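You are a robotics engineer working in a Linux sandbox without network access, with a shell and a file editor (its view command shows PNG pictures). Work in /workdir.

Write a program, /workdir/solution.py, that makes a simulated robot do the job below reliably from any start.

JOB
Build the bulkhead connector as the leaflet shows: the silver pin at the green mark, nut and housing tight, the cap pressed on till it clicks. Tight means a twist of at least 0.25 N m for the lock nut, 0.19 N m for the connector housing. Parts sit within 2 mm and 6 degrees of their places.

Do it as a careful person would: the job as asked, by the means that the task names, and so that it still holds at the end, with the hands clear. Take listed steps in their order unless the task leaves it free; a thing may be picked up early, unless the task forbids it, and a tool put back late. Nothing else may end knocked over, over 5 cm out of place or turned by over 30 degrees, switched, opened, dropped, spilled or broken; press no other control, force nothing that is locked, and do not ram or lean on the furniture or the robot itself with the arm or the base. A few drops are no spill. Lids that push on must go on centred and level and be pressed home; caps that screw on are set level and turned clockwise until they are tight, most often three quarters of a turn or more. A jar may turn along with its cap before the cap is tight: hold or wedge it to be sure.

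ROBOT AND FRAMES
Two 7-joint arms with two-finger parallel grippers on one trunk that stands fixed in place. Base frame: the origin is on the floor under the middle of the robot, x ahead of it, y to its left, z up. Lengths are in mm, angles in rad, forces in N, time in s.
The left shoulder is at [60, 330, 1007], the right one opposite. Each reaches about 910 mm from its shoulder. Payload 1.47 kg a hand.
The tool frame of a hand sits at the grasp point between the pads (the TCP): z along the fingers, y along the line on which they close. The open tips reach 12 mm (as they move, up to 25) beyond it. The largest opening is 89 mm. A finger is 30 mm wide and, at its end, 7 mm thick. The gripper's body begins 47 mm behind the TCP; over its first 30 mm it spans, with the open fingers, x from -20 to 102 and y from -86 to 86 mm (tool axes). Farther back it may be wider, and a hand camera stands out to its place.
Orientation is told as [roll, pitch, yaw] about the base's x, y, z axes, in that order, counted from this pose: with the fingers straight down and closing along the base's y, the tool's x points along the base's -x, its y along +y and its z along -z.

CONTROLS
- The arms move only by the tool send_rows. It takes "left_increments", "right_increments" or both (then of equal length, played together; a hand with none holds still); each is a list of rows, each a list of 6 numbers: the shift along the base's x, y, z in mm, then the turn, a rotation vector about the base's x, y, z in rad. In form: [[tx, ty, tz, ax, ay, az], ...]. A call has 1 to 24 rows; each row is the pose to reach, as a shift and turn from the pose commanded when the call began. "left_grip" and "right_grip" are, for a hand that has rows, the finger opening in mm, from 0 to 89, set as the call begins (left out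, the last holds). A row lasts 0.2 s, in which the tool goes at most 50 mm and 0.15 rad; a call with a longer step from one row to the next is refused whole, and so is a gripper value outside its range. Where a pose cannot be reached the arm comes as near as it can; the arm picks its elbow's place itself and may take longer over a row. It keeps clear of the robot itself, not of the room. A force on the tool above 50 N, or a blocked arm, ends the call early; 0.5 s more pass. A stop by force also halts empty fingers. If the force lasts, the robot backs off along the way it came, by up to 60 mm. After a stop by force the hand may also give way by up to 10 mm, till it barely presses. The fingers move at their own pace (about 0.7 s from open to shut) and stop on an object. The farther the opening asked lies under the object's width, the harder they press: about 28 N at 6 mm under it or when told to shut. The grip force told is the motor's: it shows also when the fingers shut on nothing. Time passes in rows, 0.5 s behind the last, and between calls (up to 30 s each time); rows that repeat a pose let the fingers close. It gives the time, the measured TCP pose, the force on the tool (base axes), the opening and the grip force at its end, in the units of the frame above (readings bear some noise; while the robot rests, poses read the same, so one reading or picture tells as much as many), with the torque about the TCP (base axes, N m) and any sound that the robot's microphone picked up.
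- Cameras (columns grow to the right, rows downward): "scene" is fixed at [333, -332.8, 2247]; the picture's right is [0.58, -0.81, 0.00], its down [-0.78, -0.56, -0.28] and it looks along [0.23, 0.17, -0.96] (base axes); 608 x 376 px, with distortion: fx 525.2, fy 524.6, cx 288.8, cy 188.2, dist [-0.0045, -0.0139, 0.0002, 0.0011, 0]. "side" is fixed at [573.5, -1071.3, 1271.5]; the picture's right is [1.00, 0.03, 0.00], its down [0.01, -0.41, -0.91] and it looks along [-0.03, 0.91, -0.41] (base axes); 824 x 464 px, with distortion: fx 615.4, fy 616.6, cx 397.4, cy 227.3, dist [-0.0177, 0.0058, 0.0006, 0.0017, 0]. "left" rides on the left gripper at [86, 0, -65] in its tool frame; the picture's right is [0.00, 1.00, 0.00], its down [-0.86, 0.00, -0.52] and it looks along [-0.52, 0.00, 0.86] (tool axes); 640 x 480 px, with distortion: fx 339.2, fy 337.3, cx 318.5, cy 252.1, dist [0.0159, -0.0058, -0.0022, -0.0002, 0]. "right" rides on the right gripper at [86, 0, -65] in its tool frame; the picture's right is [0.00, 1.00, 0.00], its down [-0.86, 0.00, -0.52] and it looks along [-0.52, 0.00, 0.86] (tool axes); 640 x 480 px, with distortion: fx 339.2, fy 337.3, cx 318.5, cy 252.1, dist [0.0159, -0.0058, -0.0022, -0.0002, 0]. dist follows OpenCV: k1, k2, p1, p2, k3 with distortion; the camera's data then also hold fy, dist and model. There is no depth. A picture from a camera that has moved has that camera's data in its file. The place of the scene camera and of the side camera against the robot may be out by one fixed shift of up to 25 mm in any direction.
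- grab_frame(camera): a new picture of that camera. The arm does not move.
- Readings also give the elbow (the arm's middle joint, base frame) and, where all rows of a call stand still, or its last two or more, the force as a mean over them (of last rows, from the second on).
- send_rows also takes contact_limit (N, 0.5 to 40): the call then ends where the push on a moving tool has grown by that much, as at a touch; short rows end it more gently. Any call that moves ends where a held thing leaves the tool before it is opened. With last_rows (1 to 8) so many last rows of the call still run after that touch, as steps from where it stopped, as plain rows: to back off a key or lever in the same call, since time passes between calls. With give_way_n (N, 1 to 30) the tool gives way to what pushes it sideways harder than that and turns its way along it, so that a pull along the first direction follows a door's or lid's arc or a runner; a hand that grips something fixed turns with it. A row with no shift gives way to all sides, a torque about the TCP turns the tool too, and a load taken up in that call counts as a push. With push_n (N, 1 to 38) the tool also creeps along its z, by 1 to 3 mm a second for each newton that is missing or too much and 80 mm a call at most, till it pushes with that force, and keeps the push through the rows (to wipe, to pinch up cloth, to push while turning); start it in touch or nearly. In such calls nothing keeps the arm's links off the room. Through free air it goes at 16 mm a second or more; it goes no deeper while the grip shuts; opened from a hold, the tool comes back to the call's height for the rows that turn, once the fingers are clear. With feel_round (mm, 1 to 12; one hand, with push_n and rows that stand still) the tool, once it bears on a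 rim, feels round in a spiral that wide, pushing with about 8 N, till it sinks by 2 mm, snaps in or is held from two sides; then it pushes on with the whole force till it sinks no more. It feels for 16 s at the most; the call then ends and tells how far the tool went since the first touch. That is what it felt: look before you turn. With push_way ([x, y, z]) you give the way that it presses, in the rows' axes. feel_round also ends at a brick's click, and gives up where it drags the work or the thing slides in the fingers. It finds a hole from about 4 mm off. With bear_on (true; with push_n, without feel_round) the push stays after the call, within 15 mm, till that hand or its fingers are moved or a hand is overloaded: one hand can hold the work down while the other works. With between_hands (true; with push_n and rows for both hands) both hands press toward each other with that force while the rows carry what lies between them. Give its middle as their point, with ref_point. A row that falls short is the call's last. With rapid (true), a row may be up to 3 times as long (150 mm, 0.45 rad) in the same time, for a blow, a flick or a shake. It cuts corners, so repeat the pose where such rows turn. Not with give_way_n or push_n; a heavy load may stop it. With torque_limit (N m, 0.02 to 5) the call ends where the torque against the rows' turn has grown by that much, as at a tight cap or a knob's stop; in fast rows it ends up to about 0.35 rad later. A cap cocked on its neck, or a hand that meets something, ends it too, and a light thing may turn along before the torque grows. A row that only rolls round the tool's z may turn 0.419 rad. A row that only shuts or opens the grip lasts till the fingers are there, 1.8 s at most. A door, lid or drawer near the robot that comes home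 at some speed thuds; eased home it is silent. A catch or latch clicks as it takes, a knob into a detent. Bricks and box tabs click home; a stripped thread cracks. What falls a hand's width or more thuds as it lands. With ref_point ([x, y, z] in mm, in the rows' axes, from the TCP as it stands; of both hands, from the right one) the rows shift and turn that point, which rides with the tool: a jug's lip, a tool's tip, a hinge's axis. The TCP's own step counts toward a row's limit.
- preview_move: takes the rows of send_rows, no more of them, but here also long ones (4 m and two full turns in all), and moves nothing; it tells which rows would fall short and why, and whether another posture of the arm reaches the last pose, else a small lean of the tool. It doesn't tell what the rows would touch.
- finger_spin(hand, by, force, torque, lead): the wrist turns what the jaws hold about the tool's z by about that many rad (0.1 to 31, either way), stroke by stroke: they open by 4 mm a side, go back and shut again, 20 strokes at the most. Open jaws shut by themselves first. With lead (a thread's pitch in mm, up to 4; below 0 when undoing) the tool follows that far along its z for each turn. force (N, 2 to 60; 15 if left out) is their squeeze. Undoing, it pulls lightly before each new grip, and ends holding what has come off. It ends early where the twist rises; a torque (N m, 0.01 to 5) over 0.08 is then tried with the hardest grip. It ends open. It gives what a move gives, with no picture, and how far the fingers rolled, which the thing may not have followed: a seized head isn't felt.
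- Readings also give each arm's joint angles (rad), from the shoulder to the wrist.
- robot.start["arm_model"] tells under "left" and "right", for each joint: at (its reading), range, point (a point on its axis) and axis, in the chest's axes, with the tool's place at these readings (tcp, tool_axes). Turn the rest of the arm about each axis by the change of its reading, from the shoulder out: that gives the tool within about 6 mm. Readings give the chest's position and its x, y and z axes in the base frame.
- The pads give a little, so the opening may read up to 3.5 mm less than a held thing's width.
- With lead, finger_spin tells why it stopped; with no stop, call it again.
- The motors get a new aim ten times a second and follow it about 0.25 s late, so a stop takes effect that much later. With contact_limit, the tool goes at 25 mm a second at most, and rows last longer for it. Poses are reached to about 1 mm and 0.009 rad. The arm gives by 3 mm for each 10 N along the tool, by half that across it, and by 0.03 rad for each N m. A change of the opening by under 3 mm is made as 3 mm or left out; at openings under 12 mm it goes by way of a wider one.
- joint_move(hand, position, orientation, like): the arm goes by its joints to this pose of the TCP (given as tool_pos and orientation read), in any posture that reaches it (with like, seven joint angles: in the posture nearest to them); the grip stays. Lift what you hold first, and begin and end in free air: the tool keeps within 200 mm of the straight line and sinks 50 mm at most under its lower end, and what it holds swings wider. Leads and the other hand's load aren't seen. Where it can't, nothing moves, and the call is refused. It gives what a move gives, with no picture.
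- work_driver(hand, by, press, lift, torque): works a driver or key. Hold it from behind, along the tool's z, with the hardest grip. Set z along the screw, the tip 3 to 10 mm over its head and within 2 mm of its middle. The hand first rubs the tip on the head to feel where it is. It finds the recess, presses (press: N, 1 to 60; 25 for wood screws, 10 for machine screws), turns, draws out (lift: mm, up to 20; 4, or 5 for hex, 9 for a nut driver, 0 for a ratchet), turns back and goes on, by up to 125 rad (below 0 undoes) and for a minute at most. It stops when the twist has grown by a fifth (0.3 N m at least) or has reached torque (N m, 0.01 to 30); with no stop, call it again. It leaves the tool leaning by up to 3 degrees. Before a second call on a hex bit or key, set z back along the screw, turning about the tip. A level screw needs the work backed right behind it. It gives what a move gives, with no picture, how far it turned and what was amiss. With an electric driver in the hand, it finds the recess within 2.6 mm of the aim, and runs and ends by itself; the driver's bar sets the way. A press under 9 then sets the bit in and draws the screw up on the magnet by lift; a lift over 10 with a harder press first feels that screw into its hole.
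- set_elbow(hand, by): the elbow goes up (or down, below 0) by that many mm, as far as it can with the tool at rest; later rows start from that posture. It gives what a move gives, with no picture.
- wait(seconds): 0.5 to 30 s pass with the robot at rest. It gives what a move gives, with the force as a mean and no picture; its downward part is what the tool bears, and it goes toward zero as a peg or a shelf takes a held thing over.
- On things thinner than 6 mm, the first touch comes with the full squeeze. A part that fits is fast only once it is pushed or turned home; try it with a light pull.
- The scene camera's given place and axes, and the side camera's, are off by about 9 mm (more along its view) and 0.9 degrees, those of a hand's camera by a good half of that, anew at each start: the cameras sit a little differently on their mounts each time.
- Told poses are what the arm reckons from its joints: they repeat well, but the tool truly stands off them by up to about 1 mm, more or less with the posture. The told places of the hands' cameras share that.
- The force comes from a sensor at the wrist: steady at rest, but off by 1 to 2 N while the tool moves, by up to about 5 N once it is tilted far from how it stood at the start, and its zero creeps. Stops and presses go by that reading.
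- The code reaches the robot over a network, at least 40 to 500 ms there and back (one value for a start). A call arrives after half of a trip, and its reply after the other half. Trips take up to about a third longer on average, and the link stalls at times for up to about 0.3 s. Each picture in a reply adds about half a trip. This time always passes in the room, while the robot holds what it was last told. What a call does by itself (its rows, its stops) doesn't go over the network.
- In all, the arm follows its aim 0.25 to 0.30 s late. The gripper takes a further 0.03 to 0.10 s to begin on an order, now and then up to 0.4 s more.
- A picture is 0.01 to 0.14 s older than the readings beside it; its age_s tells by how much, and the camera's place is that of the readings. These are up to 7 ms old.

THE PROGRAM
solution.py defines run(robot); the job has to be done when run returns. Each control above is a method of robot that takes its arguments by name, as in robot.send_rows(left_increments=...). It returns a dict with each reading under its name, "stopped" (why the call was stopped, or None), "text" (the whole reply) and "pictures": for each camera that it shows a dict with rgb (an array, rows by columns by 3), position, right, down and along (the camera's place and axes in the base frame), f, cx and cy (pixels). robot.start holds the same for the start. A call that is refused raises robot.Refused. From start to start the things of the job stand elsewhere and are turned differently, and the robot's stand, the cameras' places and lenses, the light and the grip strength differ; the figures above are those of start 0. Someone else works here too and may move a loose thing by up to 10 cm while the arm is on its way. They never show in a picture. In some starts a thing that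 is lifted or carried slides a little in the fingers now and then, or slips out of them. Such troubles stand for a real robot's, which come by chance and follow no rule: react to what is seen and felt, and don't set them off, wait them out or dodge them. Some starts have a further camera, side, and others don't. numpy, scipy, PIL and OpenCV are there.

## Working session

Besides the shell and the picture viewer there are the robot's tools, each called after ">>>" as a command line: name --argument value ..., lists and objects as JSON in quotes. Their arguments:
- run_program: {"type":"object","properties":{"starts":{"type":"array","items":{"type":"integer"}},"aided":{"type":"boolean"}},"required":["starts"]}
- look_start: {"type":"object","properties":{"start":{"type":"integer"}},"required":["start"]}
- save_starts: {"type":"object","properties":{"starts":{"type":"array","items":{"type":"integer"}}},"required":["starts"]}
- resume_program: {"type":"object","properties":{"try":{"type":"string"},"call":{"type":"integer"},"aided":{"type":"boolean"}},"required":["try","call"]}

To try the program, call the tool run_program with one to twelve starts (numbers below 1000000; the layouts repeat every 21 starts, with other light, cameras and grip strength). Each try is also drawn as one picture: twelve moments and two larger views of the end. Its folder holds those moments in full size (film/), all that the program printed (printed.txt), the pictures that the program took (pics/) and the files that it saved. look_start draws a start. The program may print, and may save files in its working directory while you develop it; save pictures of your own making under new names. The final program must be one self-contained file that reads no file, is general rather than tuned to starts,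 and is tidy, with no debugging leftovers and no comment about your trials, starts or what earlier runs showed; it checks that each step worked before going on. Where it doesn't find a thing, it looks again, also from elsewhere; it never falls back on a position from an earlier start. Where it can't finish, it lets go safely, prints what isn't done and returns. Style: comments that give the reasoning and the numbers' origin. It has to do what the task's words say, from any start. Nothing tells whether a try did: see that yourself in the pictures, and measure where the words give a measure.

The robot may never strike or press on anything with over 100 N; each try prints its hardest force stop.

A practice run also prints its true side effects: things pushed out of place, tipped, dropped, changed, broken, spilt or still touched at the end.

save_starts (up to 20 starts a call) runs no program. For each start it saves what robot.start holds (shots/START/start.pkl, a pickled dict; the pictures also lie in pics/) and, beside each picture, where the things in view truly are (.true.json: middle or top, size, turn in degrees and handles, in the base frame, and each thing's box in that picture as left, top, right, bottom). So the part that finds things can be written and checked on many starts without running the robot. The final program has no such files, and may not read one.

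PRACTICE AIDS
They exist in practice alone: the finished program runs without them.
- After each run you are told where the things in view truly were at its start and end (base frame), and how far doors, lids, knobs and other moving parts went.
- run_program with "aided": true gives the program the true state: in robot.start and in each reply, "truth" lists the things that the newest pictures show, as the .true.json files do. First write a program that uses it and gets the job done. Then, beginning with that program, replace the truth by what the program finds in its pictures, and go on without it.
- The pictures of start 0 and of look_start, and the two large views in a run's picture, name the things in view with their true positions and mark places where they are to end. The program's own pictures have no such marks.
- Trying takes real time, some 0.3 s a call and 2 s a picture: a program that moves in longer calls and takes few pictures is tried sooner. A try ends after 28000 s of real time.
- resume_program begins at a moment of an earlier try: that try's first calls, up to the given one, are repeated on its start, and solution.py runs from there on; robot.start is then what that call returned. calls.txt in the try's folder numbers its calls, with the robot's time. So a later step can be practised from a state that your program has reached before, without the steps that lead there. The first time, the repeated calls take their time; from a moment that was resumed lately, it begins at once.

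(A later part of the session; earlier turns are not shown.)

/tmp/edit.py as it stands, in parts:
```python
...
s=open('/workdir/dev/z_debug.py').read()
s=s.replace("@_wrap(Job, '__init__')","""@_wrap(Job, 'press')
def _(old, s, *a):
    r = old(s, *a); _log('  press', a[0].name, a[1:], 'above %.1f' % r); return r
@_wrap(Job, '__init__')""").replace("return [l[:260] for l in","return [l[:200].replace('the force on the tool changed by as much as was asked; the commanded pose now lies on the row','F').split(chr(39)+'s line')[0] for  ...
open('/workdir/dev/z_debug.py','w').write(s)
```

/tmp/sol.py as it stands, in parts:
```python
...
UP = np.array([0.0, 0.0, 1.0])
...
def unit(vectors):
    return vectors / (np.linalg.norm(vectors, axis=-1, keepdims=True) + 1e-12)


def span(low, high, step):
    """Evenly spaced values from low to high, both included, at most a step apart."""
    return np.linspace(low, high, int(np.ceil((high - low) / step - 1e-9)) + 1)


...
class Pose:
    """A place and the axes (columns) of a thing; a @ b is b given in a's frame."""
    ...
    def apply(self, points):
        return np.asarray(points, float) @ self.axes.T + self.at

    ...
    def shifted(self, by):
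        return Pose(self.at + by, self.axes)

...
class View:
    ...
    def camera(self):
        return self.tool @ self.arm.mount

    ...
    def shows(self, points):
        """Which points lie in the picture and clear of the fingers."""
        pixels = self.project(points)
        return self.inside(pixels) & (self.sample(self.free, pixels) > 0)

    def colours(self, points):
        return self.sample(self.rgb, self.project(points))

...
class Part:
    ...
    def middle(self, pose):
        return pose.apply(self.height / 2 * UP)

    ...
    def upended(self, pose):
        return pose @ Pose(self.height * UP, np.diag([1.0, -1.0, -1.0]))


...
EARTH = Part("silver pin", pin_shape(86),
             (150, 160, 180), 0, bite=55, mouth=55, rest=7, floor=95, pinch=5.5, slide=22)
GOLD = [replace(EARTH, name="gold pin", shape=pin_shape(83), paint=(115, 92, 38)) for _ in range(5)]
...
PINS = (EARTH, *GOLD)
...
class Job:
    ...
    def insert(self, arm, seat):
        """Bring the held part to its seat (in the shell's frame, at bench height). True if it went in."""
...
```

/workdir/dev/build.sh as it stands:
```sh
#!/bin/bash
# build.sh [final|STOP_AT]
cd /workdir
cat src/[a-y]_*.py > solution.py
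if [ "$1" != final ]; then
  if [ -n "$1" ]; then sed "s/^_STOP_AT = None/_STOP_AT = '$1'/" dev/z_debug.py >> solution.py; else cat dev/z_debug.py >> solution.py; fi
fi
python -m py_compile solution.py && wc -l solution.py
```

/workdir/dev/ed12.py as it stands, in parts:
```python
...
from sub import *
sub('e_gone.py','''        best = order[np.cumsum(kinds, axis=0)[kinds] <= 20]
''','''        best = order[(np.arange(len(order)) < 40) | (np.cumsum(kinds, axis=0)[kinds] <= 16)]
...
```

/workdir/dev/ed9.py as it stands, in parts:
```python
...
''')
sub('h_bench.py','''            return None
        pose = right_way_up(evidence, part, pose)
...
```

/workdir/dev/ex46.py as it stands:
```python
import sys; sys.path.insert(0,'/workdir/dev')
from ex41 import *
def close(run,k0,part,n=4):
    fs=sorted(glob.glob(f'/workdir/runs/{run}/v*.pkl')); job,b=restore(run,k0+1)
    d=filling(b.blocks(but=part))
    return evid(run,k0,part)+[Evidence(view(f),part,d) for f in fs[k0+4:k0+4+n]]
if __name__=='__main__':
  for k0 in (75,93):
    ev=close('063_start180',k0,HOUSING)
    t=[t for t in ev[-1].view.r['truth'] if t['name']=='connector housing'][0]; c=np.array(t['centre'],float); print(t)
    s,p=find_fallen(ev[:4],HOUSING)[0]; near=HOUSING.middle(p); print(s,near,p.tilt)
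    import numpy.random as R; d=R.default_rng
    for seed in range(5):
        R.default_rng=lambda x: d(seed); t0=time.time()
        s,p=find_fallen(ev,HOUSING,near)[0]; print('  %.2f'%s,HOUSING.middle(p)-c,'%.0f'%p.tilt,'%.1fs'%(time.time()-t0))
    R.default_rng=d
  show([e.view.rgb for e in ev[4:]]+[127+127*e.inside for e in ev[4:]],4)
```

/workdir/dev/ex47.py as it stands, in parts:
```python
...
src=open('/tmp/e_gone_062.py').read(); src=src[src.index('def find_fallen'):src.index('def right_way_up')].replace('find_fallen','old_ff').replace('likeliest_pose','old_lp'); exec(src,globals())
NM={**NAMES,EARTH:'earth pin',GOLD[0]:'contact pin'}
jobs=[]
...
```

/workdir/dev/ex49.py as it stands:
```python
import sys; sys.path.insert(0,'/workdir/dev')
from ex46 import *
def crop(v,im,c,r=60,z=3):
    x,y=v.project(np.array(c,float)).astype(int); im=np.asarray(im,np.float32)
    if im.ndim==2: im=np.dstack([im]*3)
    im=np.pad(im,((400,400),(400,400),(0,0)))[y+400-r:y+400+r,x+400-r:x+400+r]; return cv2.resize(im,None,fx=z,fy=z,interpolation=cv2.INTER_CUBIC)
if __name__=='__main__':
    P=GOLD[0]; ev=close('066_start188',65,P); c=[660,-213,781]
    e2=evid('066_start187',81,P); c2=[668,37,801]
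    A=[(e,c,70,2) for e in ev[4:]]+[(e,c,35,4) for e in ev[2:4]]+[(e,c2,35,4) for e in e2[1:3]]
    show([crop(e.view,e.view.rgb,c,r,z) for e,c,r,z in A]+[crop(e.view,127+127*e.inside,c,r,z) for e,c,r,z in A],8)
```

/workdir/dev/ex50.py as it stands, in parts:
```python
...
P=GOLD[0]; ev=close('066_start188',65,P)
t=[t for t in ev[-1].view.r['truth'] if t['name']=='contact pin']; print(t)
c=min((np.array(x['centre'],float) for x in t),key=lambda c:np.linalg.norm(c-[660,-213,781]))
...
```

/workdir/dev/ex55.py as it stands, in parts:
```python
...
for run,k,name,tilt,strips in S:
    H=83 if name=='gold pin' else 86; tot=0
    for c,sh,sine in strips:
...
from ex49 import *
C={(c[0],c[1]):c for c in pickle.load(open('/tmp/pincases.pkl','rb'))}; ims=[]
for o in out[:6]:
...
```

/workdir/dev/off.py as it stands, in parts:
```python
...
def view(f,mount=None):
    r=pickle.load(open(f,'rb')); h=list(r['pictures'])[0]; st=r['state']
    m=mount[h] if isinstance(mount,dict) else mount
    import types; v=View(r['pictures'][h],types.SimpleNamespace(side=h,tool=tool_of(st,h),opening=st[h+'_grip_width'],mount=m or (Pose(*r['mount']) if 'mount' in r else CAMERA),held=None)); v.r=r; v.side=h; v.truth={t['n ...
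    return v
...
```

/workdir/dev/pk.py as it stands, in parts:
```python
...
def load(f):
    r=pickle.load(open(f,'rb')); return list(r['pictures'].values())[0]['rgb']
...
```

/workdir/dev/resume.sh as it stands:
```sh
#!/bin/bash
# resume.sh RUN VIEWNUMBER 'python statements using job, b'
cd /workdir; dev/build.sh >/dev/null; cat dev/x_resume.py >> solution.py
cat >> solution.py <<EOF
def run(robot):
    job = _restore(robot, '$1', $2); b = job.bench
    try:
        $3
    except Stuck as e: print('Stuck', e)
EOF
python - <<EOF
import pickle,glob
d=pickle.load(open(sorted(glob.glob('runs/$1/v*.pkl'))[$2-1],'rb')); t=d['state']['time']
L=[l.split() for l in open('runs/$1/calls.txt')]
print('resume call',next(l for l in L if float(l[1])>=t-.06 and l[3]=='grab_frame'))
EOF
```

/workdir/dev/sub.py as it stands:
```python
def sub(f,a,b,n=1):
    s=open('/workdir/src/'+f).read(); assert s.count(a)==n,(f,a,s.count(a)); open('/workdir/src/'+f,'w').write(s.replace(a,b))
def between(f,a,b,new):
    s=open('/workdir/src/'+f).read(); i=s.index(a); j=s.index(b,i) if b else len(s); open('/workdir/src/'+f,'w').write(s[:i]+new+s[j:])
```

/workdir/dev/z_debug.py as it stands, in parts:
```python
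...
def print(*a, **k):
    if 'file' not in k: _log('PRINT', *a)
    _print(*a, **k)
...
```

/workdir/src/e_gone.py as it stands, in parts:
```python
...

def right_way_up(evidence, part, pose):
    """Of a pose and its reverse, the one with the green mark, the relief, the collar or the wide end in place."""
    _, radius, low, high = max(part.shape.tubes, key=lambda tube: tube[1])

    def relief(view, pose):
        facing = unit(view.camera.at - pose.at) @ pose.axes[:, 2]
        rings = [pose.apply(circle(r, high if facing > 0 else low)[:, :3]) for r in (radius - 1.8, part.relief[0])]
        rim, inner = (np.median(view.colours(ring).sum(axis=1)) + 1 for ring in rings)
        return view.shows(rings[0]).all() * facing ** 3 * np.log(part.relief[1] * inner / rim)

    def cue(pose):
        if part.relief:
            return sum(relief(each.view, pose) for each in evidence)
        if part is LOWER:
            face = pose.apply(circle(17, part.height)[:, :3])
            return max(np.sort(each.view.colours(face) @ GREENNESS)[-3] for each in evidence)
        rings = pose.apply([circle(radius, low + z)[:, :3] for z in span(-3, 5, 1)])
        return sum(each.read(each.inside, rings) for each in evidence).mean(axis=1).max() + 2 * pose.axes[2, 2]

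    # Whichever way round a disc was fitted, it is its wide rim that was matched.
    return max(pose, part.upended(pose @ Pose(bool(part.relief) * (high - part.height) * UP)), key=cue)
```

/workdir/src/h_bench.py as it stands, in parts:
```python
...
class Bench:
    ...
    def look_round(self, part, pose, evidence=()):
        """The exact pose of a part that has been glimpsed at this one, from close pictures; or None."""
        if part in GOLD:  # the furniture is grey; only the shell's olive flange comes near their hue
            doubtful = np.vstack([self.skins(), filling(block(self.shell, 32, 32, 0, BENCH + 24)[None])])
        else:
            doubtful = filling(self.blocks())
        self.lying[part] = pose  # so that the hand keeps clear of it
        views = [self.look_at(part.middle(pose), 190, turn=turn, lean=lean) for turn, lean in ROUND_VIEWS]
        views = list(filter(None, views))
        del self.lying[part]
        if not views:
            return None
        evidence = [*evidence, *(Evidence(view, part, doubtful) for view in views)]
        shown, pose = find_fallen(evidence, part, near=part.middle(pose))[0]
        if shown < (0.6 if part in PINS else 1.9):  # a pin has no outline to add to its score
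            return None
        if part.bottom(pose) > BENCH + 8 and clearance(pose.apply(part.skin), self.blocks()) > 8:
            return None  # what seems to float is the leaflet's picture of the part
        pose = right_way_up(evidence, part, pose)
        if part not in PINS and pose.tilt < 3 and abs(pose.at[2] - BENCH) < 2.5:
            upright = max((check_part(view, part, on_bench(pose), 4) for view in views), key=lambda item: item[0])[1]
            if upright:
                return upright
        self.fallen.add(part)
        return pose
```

View /workdir/pics/m.png

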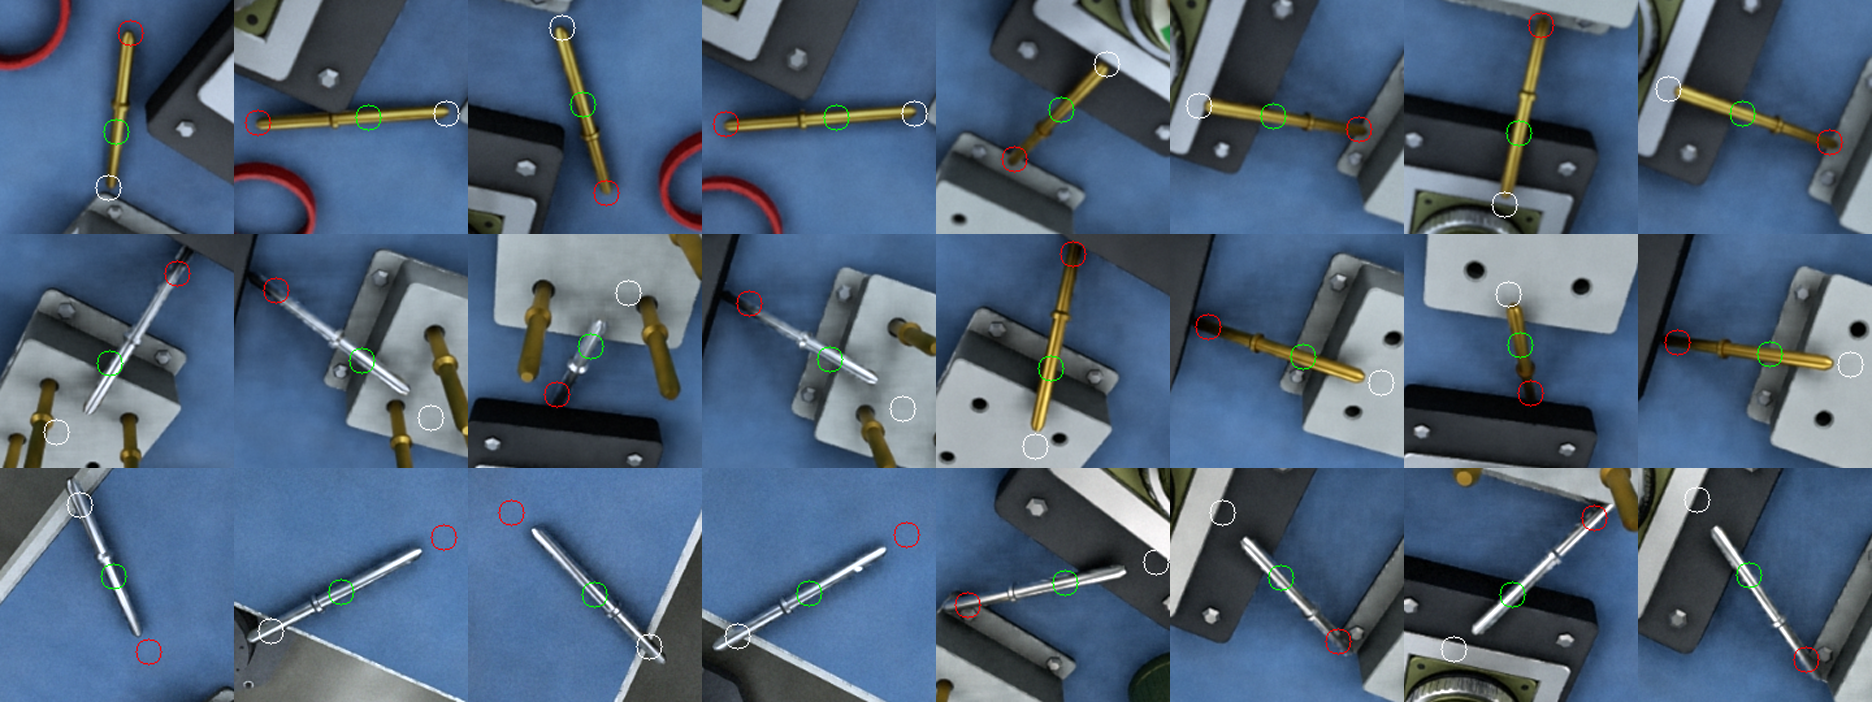

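```bash
cd /workdir && cat > dev/ex56.py <<'EOF'
import sys,re,os; sys.path.insert(0,'/workdir/dev')
from ex49 import *
if not os.path.exists('/tmp/pinstrips2.pkl'):
    C=pickle.load(open('/tmp/pincases.pkl','rb')); S=[]
    for run,k,name,at,ax,fs in C:
        part=GOLD[0] if name=='gold pin' else EARTH; pose=Pose(at,ax); vs=[view(f) for f in fs]
        zs=span(-30,116,0.5); strips=[]
        ts=[t for v in vs for t in v.r['truth'] if t['name']==('contact pin' if name=='gold pin' else 'earth pin')]
        if not ts: continue
        c=min((np.array(t['centre'],float) for t in ts),key=lambda c:np.linalg.norm(c-part.middle(pose)))
        for v in vs:
            side=unit(np.cross(ax[:,2],part.middle(pose)-v.camera.at))
            pts=pose.apply(zs[:,None]*UP)[:,None]+span(-6,6,0.5)[:,None]*side
            strips.append((v.colours(pts),v.shows(pts)))
        S.append((run,k,name,pose.tilt,strips,(c-part.middle(pose))@ax[:,2]))
    pickle.dump(S,open('/tmp/pinstrips2.pkl','wb'))
S=pickle.load(open('/tmp/pinstrips2.pkl','rb')); zs=span(-30,116,0.5)
def test(half,lag,wend,wneg,cap,verbose=False):
    out=[]
    for run,k,name,tilt,strips,off in S:
        H=83 if name=='gold pin' else 86; r=0
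        for c,sh in strips:
            L=np.log(c+30)[:,12-half:13+half]; g=np.zeros(L.shape[:2]); g[lag:-lag]=np.linalg.norm(L[2*lag:]-L[:-2*lag],axis=-1)
            r=r+(np.minimum(g,cap)*sh[:,12-half:13+half]).mean(1)
        def sc(d,sg):
            f=lambda z: np.interp(H/2+d+sg*(z-H/2),zs,r).mean()
            return f(span(46,50,.5))+wend*(f(span(-1,2,.5))+f(span(H-2,H+1,.5)))-wneg*f(np.r_[span(6,42,1),span(54,H-6,1)])
        ds=span(-18,18,1); A=np.array([[sc(d,sg) for d in ds] for sg in (1,-1)]); i,j=np.unravel_index(A.argmax(),A.shape)
        out.append((A[0].max()-A[1].max(),run,k,name,round(tilt),round(off,1),ds[j]))
    e=np.array([abs(o[5]-o[6]) for o in out]); m=np.array([o[0] for o in out])
    print(half,lag,wend,wneg,cap,'| err>3:',(e>3).sum(),'max %.1f'%e.max(),'rev',(m<0).sum(),'margins',np.sort(abs(m))[:5].round(2).tolist(),'med %.2f'%np.median(m))
    if verbose:
        for o in sorted(out):
            if o[0]<.25 or abs(o[5]-o[6])>3 or abs(o[5])>3: print('  %.2f'%o[0],*o[1:])
if __name__=='__main__':
    print('before: err>3',sum(abs(s[5])>3 for s in S),len(S))
    for half in (4,6,8):
        for lag in (2,3):
            for wend in (.3,.6): test(half,lag,wend,2,.6)
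    test(6,2,.5,2,.6,True)
EOF
python dev/ex56.py
```

```text
before: err>3 7 131
4 2 0.3 2 0.6 | err>3: 3 max 3.9 rev 4 margins [0.15, 0.16, 0.16, 0.17, 0.18] med 0.72
4 2 0.6 2 0.6 | err>3: 1 max 3.4 rev 4 margins [0.31, 0.33, 0.36, 0.38, 0.4] med 0.94
4 3 0.3 2 0.6 | err>3: 1 max 3.4 rev 4 margins [0.15, 0.18, 0.2, 0.21, 0.23] med 0.89
4 3 0.6 2 0.6 | err>3: 0 max 2.4 rev 4 margins [0.29, 0.34, 0.34, 0.36, 0.38] med 1.00
6 2 0.3 2 0.6 | err>3: 2 max 3.4 rev 4 margins [0.12, 0.18, 0.19, 0.21, 0.21] med 0.63
6 2 0.6 2 0.6 | err>3: 0 max 2.9 rev 4 margins [0.18, 0.35, 0.37, 0.39, 0.42] med 1.01
6 3 0.3 2 0.6 | err>3: 1 max 3.3 rev 4 margins [0.09, 0.22, 0.24, 0.28, 0.28] med 0.85
6 3 0.6 2 0.6 | err>3: 0 max 2.9 rev 4 margins [0.2, 0.34, 0.41, 0.41, 0.45] med 1.08
8 2 0.3 2 0.6 | err>3: 2 max 3.3 rev 4 margins [0.05, 0.18, 0.19, 0.21, 0.21] med 0.56
8 2 0.6 2 0.6 | err>3: 0 max 2.9 rev 4 margins [0.06, 0.31, 0.35, 0.38, 0.38] med 0.98
8 3 0.3 2 0.6 | err>3: 1 max 3.3 rev 4 margins [0.02, 0.23, 0.25, 0.26, 0.27] med 0.75
8 3 0.6 2 0.6 | err>3: 0 max 2.9 rev 4 margins [0.0, 0.34, 0.4, 0.44, 0.47] med 1.10
6 2 0.5 2 0.6 | err>3: 0 max 2.9 rev 4 margins [0.16, 0.3, 0.31, 0.35, 0.35] med 0.96
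  -1.40 071_start197 58 gold pin 91 0.2 -1.0
  -1.11 066_start191 64 gold pin 70 -3.3 -4.0
  -1.09 042_start105 50 gold pin 63 -7.1 -10.0
  -1.02 066_start183 40 silver pin 78 -11.8 -14.0
  0.16 045_start112 23 silver pin 112 4.4 5.0
  0.30 046_start113 29 silver pin 87 5.6 6.0
  0.40 066_start186 31 silver pin 65 -16.0 -15.0
  1.32 071_start195 45 silver pin 89 10.4 11.0
```

```bash
cd /workdir && python - <<'EOF'
import sys; sys.path.insert(0,'dev')
from sub import *
sub('e_gone.py','''def right_way_up(evidence, part, pose):
    """Of a pose and its reverse, the one with the green mark, the relief, the collar or the wide end in place."""
''','''def by_its_collar(views, pin, pose):
    """A pin's pose slid along its axis, and reversed if need be, till collar and ends lie where its shine breaks."""
    heights, axis, breaks = span(-30, pin.height + 30, 0.5), pose.axes[:, 2], 0
    for view in views:
        side = unit(np.cross(axis, pin.middle(pose) - view.camera.at))
        strip = pose.at + heights[:, None, None] * axis + span(-2, 2, 0.5)[:, None] * side
        below, above = (np.log(view.colours(strip + step * axis) + 30) for step in (-1.5, 1.5))
        breaks += (np.minimum(np.linalg.norm(above - below, axis=-1), 0.6) * view.shows(strip)).mean(axis=1)
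    features = (span(46, 50, 0.5), np.r_[span(-1, 2, 0.5), pin.height - span(-1, 2, 0.5)],
                np.r_[span(6, 42, 1), span(54, pin.height - 6, 1)])

    def match(other):
        collar, ends, shaft = (np.interp((other.apply(each[:, None] * UP) - pose.at) @ axis, heights, breaks).mean()
                               for each in features)
        return collar + 1.2 * ends - 2 * shaft

    return max((way.shifted(slide * axis) for way in (pose, pin.upended(pose)) for slide in span(-18, 18, 1)),
               key=match)


def right_way_up(evidence, part, pose):
    """Of a pose and its reverse, the one with the green mark, the relief or the wide end in place."""
''')
sub('h_bench.py','''        pose = right_way_up(evidence, part, pose)
''','''        pose = by_its_collar(views, part, pose) if part in PINS else right_way_up(evidence, part, pose)
''')
EOF
dev/build.sh; cat > dev/ex57.py <<'EOF'
import sys; sys.path.insert(0,'/workdir/dev')
from ex49 import *
C=pickle.load(open('/tmp/pincases.pkl','rb')); S=pickle.load(open('/tmp/pinstrips2.pkl','rb')); e=[]
for (run,k,name,at,ax,fs),s in zip(C,S):
    part=GOLD[0] if name=='gold pin' else EARTH; pose=Pose(at,ax); p=by_its_collar([view(f) for f in fs],part,pose)
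    e.append((part.middle(p)-part.middle(pose))@ax[:,2]-s[5])
    if p.axes[:,2]@ax[:,2]<0: print('reversed',run,k)
print(np.percentile(e,[0,5,50,95,100]))
EOF
python dev/ex57.py; dev/resume.sh 071_start197 74 'pin=next(p for p in GOLD if p not in b.lying); print(b.seek(pin, b.shell.at) and job.read_holes(job.mount(pin, job.hole(2)), 6))'
```

```text
2043 solution.py
reversed 042_start105 50
reversed 066_start183 40
reversed 066_start191 64
reversed 071_start197 58
[-1.75 -0.64  0.28  1.42  2.37]
resume call ['401', '1006.0', 's', 'grab_frame']
```

>>> resume_program --try "071_start197" --call 401 --aided true

```text
start 197: the program ran to its end; ended at 1226 s after 89 calls; force stops 0; side effects: none; picture: runs/072_start197/film.png
truly, at the start (base frame, mm): flange gasket middle [665.0, 170.0, 756.0], turned -90.0 degrees; lower insert middle [560.0, 345.0, 755.0], turned -98.0 degrees; earth pin middle [685.0, -185.0, 787.0], turned -90.0 degrees; contact pin middle [685.0, -221.0, 785.0], turned -90.0 degrees; contact pin middle [645.0, -149.0, 785.0], turned -90.0 degrees; contact pin middle [645.0, -185.0, 785.0], turned -90.0 degrees; contact pin middle [645.0, -221.0, 785.0], turned -90.0 degrees; contact pin middle [685.0, -149.0, 785.0], turned -90.0 degrees; seal disc middle [564.0, 90.0, 744.0], turned -178.0 degrees; upper insert middle [840.0, 25.0, 747.0], turned 83.0 degrees; coding ring middle [577.0, -81.0, 745.0], turned -98.0 degrees; lock nut middle [706.0, 313.0, 745.0], turned -79.0 degrees; connector housing middle [821.0, -57.0, 770.0], turned 112.0 degrees; dust cap middle [668.0, -361.0, 747.0], turned 81.0 degrees
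truly, at the end (base frame, mm): flange gasket middle [664.0, 0.0, 766.0], turned -92.0 degrees; lower insert middle [666.0, 0.0, 779.0], turned -90.0 degrees; earth pin middle [665.0, -13.0, 790.0], turned -122.0 degrees; contact pin middle [676.0, 7.0, 788.0], turned 30.0 degrees; contact pin middle [654.0, -6.0, 788.0], turned 180.0 degrees; contact pin middle [665.0, 13.0, 803.0], turned 0.0 degrees; contact pin middle [676.0, -6.0, 788.0], turned -58.0 degrees; contact pin middle [654.0, 6.0, 788.0], turned -29.0 degrees; seal disc middle [564.0, 90.0, 744.0], turned -178.0 degrees; upper insert middle [840.0, 25.0, 747.0], turned 83.0 degrees; coding ring middle [540.0, -60.0, 745.0], turned -110.0 degrees; lock nut middle [665.0, 1.0, 772.0], turned -129.0 degrees; connector housing middle [580.0, -275.0, 770.0], turned 178.0 degrees; dust cap middle [668.0, -361.0, 747.0], turned 81.0 degrees; connector shell middle [665.0, 1.0, 763.0], turned -90.0 degrees; connector leaflet middle [998.0, 18.0, 873.0], turned -93.0 degrees
['silver pin', 'gold pin', 'gold pin', 'gold pin', 'gold pin', 'gold pin']
```

```bash
cd /workdir && grep -E "find_fallen|SEEK|^ take|set_down|PRINT|holes|drag" runs/072_start197/log.txt | cut -c1-200;  dev/resume.sh 071_start194 35 'print(b.seek(EARTH, b.shell.at) and job.read_holes(job.mount(EARTH, job.hole(0)), 1), b.lying[HOUSING].at)'
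```

```text
  find_fallen 1.38 4 [793.3 -82.9 744.2] tilt 89
  find_fallen 1.28 4 [792.4 -81.8 745.1] tilt 88
  find_fallen 1.28 4 [792.4 -81.8 745.1] tilt 88
  find_fallen 3.55 8 [793.2 -84.9 745.3] tilt 87
  SEEK gold pin trust True True fallen True [ 808.2 -122.9  743.1] yaw 0.4 tilt 87.0 axis h112 err [ 0.2 -0.9  1.3] dyaw 0.0 truetilt 88 cpu 11
 take housing right h15 lean 31 -> h81 lean 31 gap 7 [821.8 -57.6 740. ] yaw 0.0 tilt 0.0 to [ 580. -275.  740.] cost 2.5 spare 40 220
  set_down [ 580. -275.  740.] yaw 66.0 tilt 0.0
  SEEK housing trust True True fallen False [ 580.3 -274.3  740. ] yaw 0.0 tilt 0.0 axis h-143 err [ 0.3  0.7 -0. ] dyaw 0.0 truetilt 0 cpu 0
  find_fallen 0.86 4 [794.9 -86.6 745.3] tilt 93
  find_fallen 0.83 4 [792.4 -82.7 746.4] tilt 87
  find_fallen 0.77 4 [794.5 -85.6 746.6] tilt 92
  find_fallen 3.27 8 [793.1 -85.2 745.3] tilt 87
  SEEK gold pin trust False True fallen True [ 808.  -122.3  743.4] yaw -54.0 tilt 87.3 axis h112 err [-0.3 -0.3  1.3] dyaw 0.0 truetilt 88 cpu 12
 take gold pin right h-68 lean 28 -> h-99 lean -59 gap 23 [ 808.  -122.3  743.4] yaw -54.0 tilt 87.3 to [ 645.4 -221.2  744. ] cost 9.6 spare -1 160
  set_down [ 645.4 -221.2  744. ] yaw -98.4 tilt 0.0
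  SEEK gold pin trust True True fallen False [ 645.5 -221.   744. ] yaw 0.0 tilt 0.0 axis h0 err [ 0.5 -0.   0. ] dyaw 0.0 truetilt 0 cpu 0
 take gold pin right h25 lean 19 -> h29 lean 19 gap 7 [ 645.5 -221.   744. ] yaw 0.0 tilt 0.0 to [674.8   6.  780. ] cost 0.0 spare 208 103
  holes ['silver pin', 'gold pin', 'gold pin', 'gold pin', 'gold pin', 'gold pin']
PRINT ['silver pin', 'gold pin', 'gold pin', 'gold pin', 'gold pin', 'gold pin']
resume call ['205', '511.2', 's', 'grab_frame']
```

>>> resume_program --try "071_start194" --call 205 --aided true

```text
start 194: the program ran to its end; ended at 675 s after 61 calls; force stops 0; side effects: none; picture: runs/073_start194/film.png
truly, at the start (base frame, mm): flange gasket middle [665.0, 270.0, 756.0], turned -90.0 degrees; lower insert middle [835.0, 66.0, 755.0], turned 175.0 degrees; earth pin middle [685.0, -85.0, 787.0], turned -90.0 degrees; contact pin middle [685.0, -121.0, 785.0], turned -90.0 degrees; contact pin middle [645.0, -49.0, 785.0], turned -90.0 degrees; contact pin middle [645.0, -85.0, 785.0], turned -90.0 degrees; contact pin middle [645.0, -121.0, 785.0], turned -90.0 degrees; contact pin middle [685.0, -49.0, 785.0], turned -90.0 degrees; seal disc middle [561.0, 158.0, 744.0], turned -150.0 degrees; upper insert middle [766.0, 373.0, 747.0], turned -109.0 degrees; coding ring middle [750.0, 116.0, 745.0], turned 75.0 degrees; lock nut middle [655.0, 402.0, 745.0], turned -131.0 degrees; connector housing middle [779.0, -28.0, 770.0], turned -64.0 degrees; dust cap middle [794.0, -124.0, 747.0], turned 71.0 degrees; connector shell middle [665.0, 100.0, 763.0], turned -90.0 degrees
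truly, at the end (base frame, mm): flange gasket middle [665.0, 100.0, 766.0], turned -85.0 degrees; lower insert middle [666.0, 100.0, 779.0], turned -93.0 degrees; earth pin middle [664.0, 88.0, 790.0], turned -69.0 degrees; contact pin middle [685.0, -121.0, 785.0], turned -90.0 degrees; contact pin middle [645.0, -49.0, 785.0], turned -90.0 degrees; contact pin middle [645.0, -85.0, 785.0], turned -90.0 degrees; contact pin middle [645.0, -121.0, 785.0], turned -90.0 degrees; contact pin middle [685.0, -49.0, 785.0], turned -90.0 degrees; seal disc middle [561.0, 158.0, 744.0], turned -150.0 degrees; upper insert middle [766.0, 373.0, 747.0], turned -109.0 degrees; coding ring middle [750.0, 116.0, 745.0], turned 75.0 degrees; lock nut middle [665.0, 100.0, 772.0], turned -135.0 degrees; connector housing middle [802.0, 32.0, 770.0], turned -63.0 degrees; dust cap middle [794.0, -124.0, 747.0], turned 71.0 degrees; connector shell middle [665.0, 100.0, 763.0], turned -90.0 degrees; connector leaflet middle [1015.0, 53.0, 873.0], turned -99.0 degrees
['silver pin', None, None, None, None, None] [803.1  32.3 740. ]
```

```bash
cd /workdir && grep -E "find_fallen|SEEK|^ take|set_down|PRINT|holes|drag" runs/073_start194/log.txt | cut -c1-200; cp -r src old/src_073; dev/build.sh seal && cat dev/x_slip.py >> solution.py && cat >> solution.py <<'EOF'
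_SEED = 11
def _WHICH(rng):
    return [PINS[0], PINS[1], PINS[2 + rng.integers(2)], PINS[4 + rng.integers(2)]]
EOF
```

```text
  find_fallen 0.85 4 [ 579.7 -201.9  745. ] tilt 88
  find_fallen 0.84 4 [ 579.6 -199.6  744.2] tilt 89
  find_fallen 0.74 4 [ 581.6 -199.   751.4] tilt 92
  find_fallen 2.60 8 [ 579.9 -202.2  744.1] tilt 89
  SEEK silver pin trust True True fallen True [ 580.1 -159.7  743.6] yaw -0.2 tilt 89.4 axis h-90 err [-0.1 -1.2  0.1] dyaw 0.0 truetilt 88 cpu 11
 take silver pin right h90 lean 30 -> h-88 lean -59 gap 7 [ 580.1 -159.7  743.6] yaw -0.2 tilt 89.4 to [685.3 -84.9 744. ] cost 6.1 spare 204 89
  set_down [685.3 -84.9 744. ] yaw -178.9 tilt 0.0
  SEEK silver pin trust True True fallen False [685.4 -85.2 744. ] yaw 0.0 tilt 0.0 axis h0 err [ 0.4 -0.2 -0.5] dyaw 0.0 truetilt 0 cpu 0
 take silver pin left h-5 lean 19 -> h-3 lean 19 gap 7 [685.4 -85.2 744. ] yaw 0.0 tilt 0.0 to [662.7  87.2 780. ] cost 0.6 spare 45 148
  holes ['silver pin', None, None, None, None, None]
PRINT ['silver pin', None, None, None, None, None] [803.1  32.3 740. ]
2043 solution.py
```

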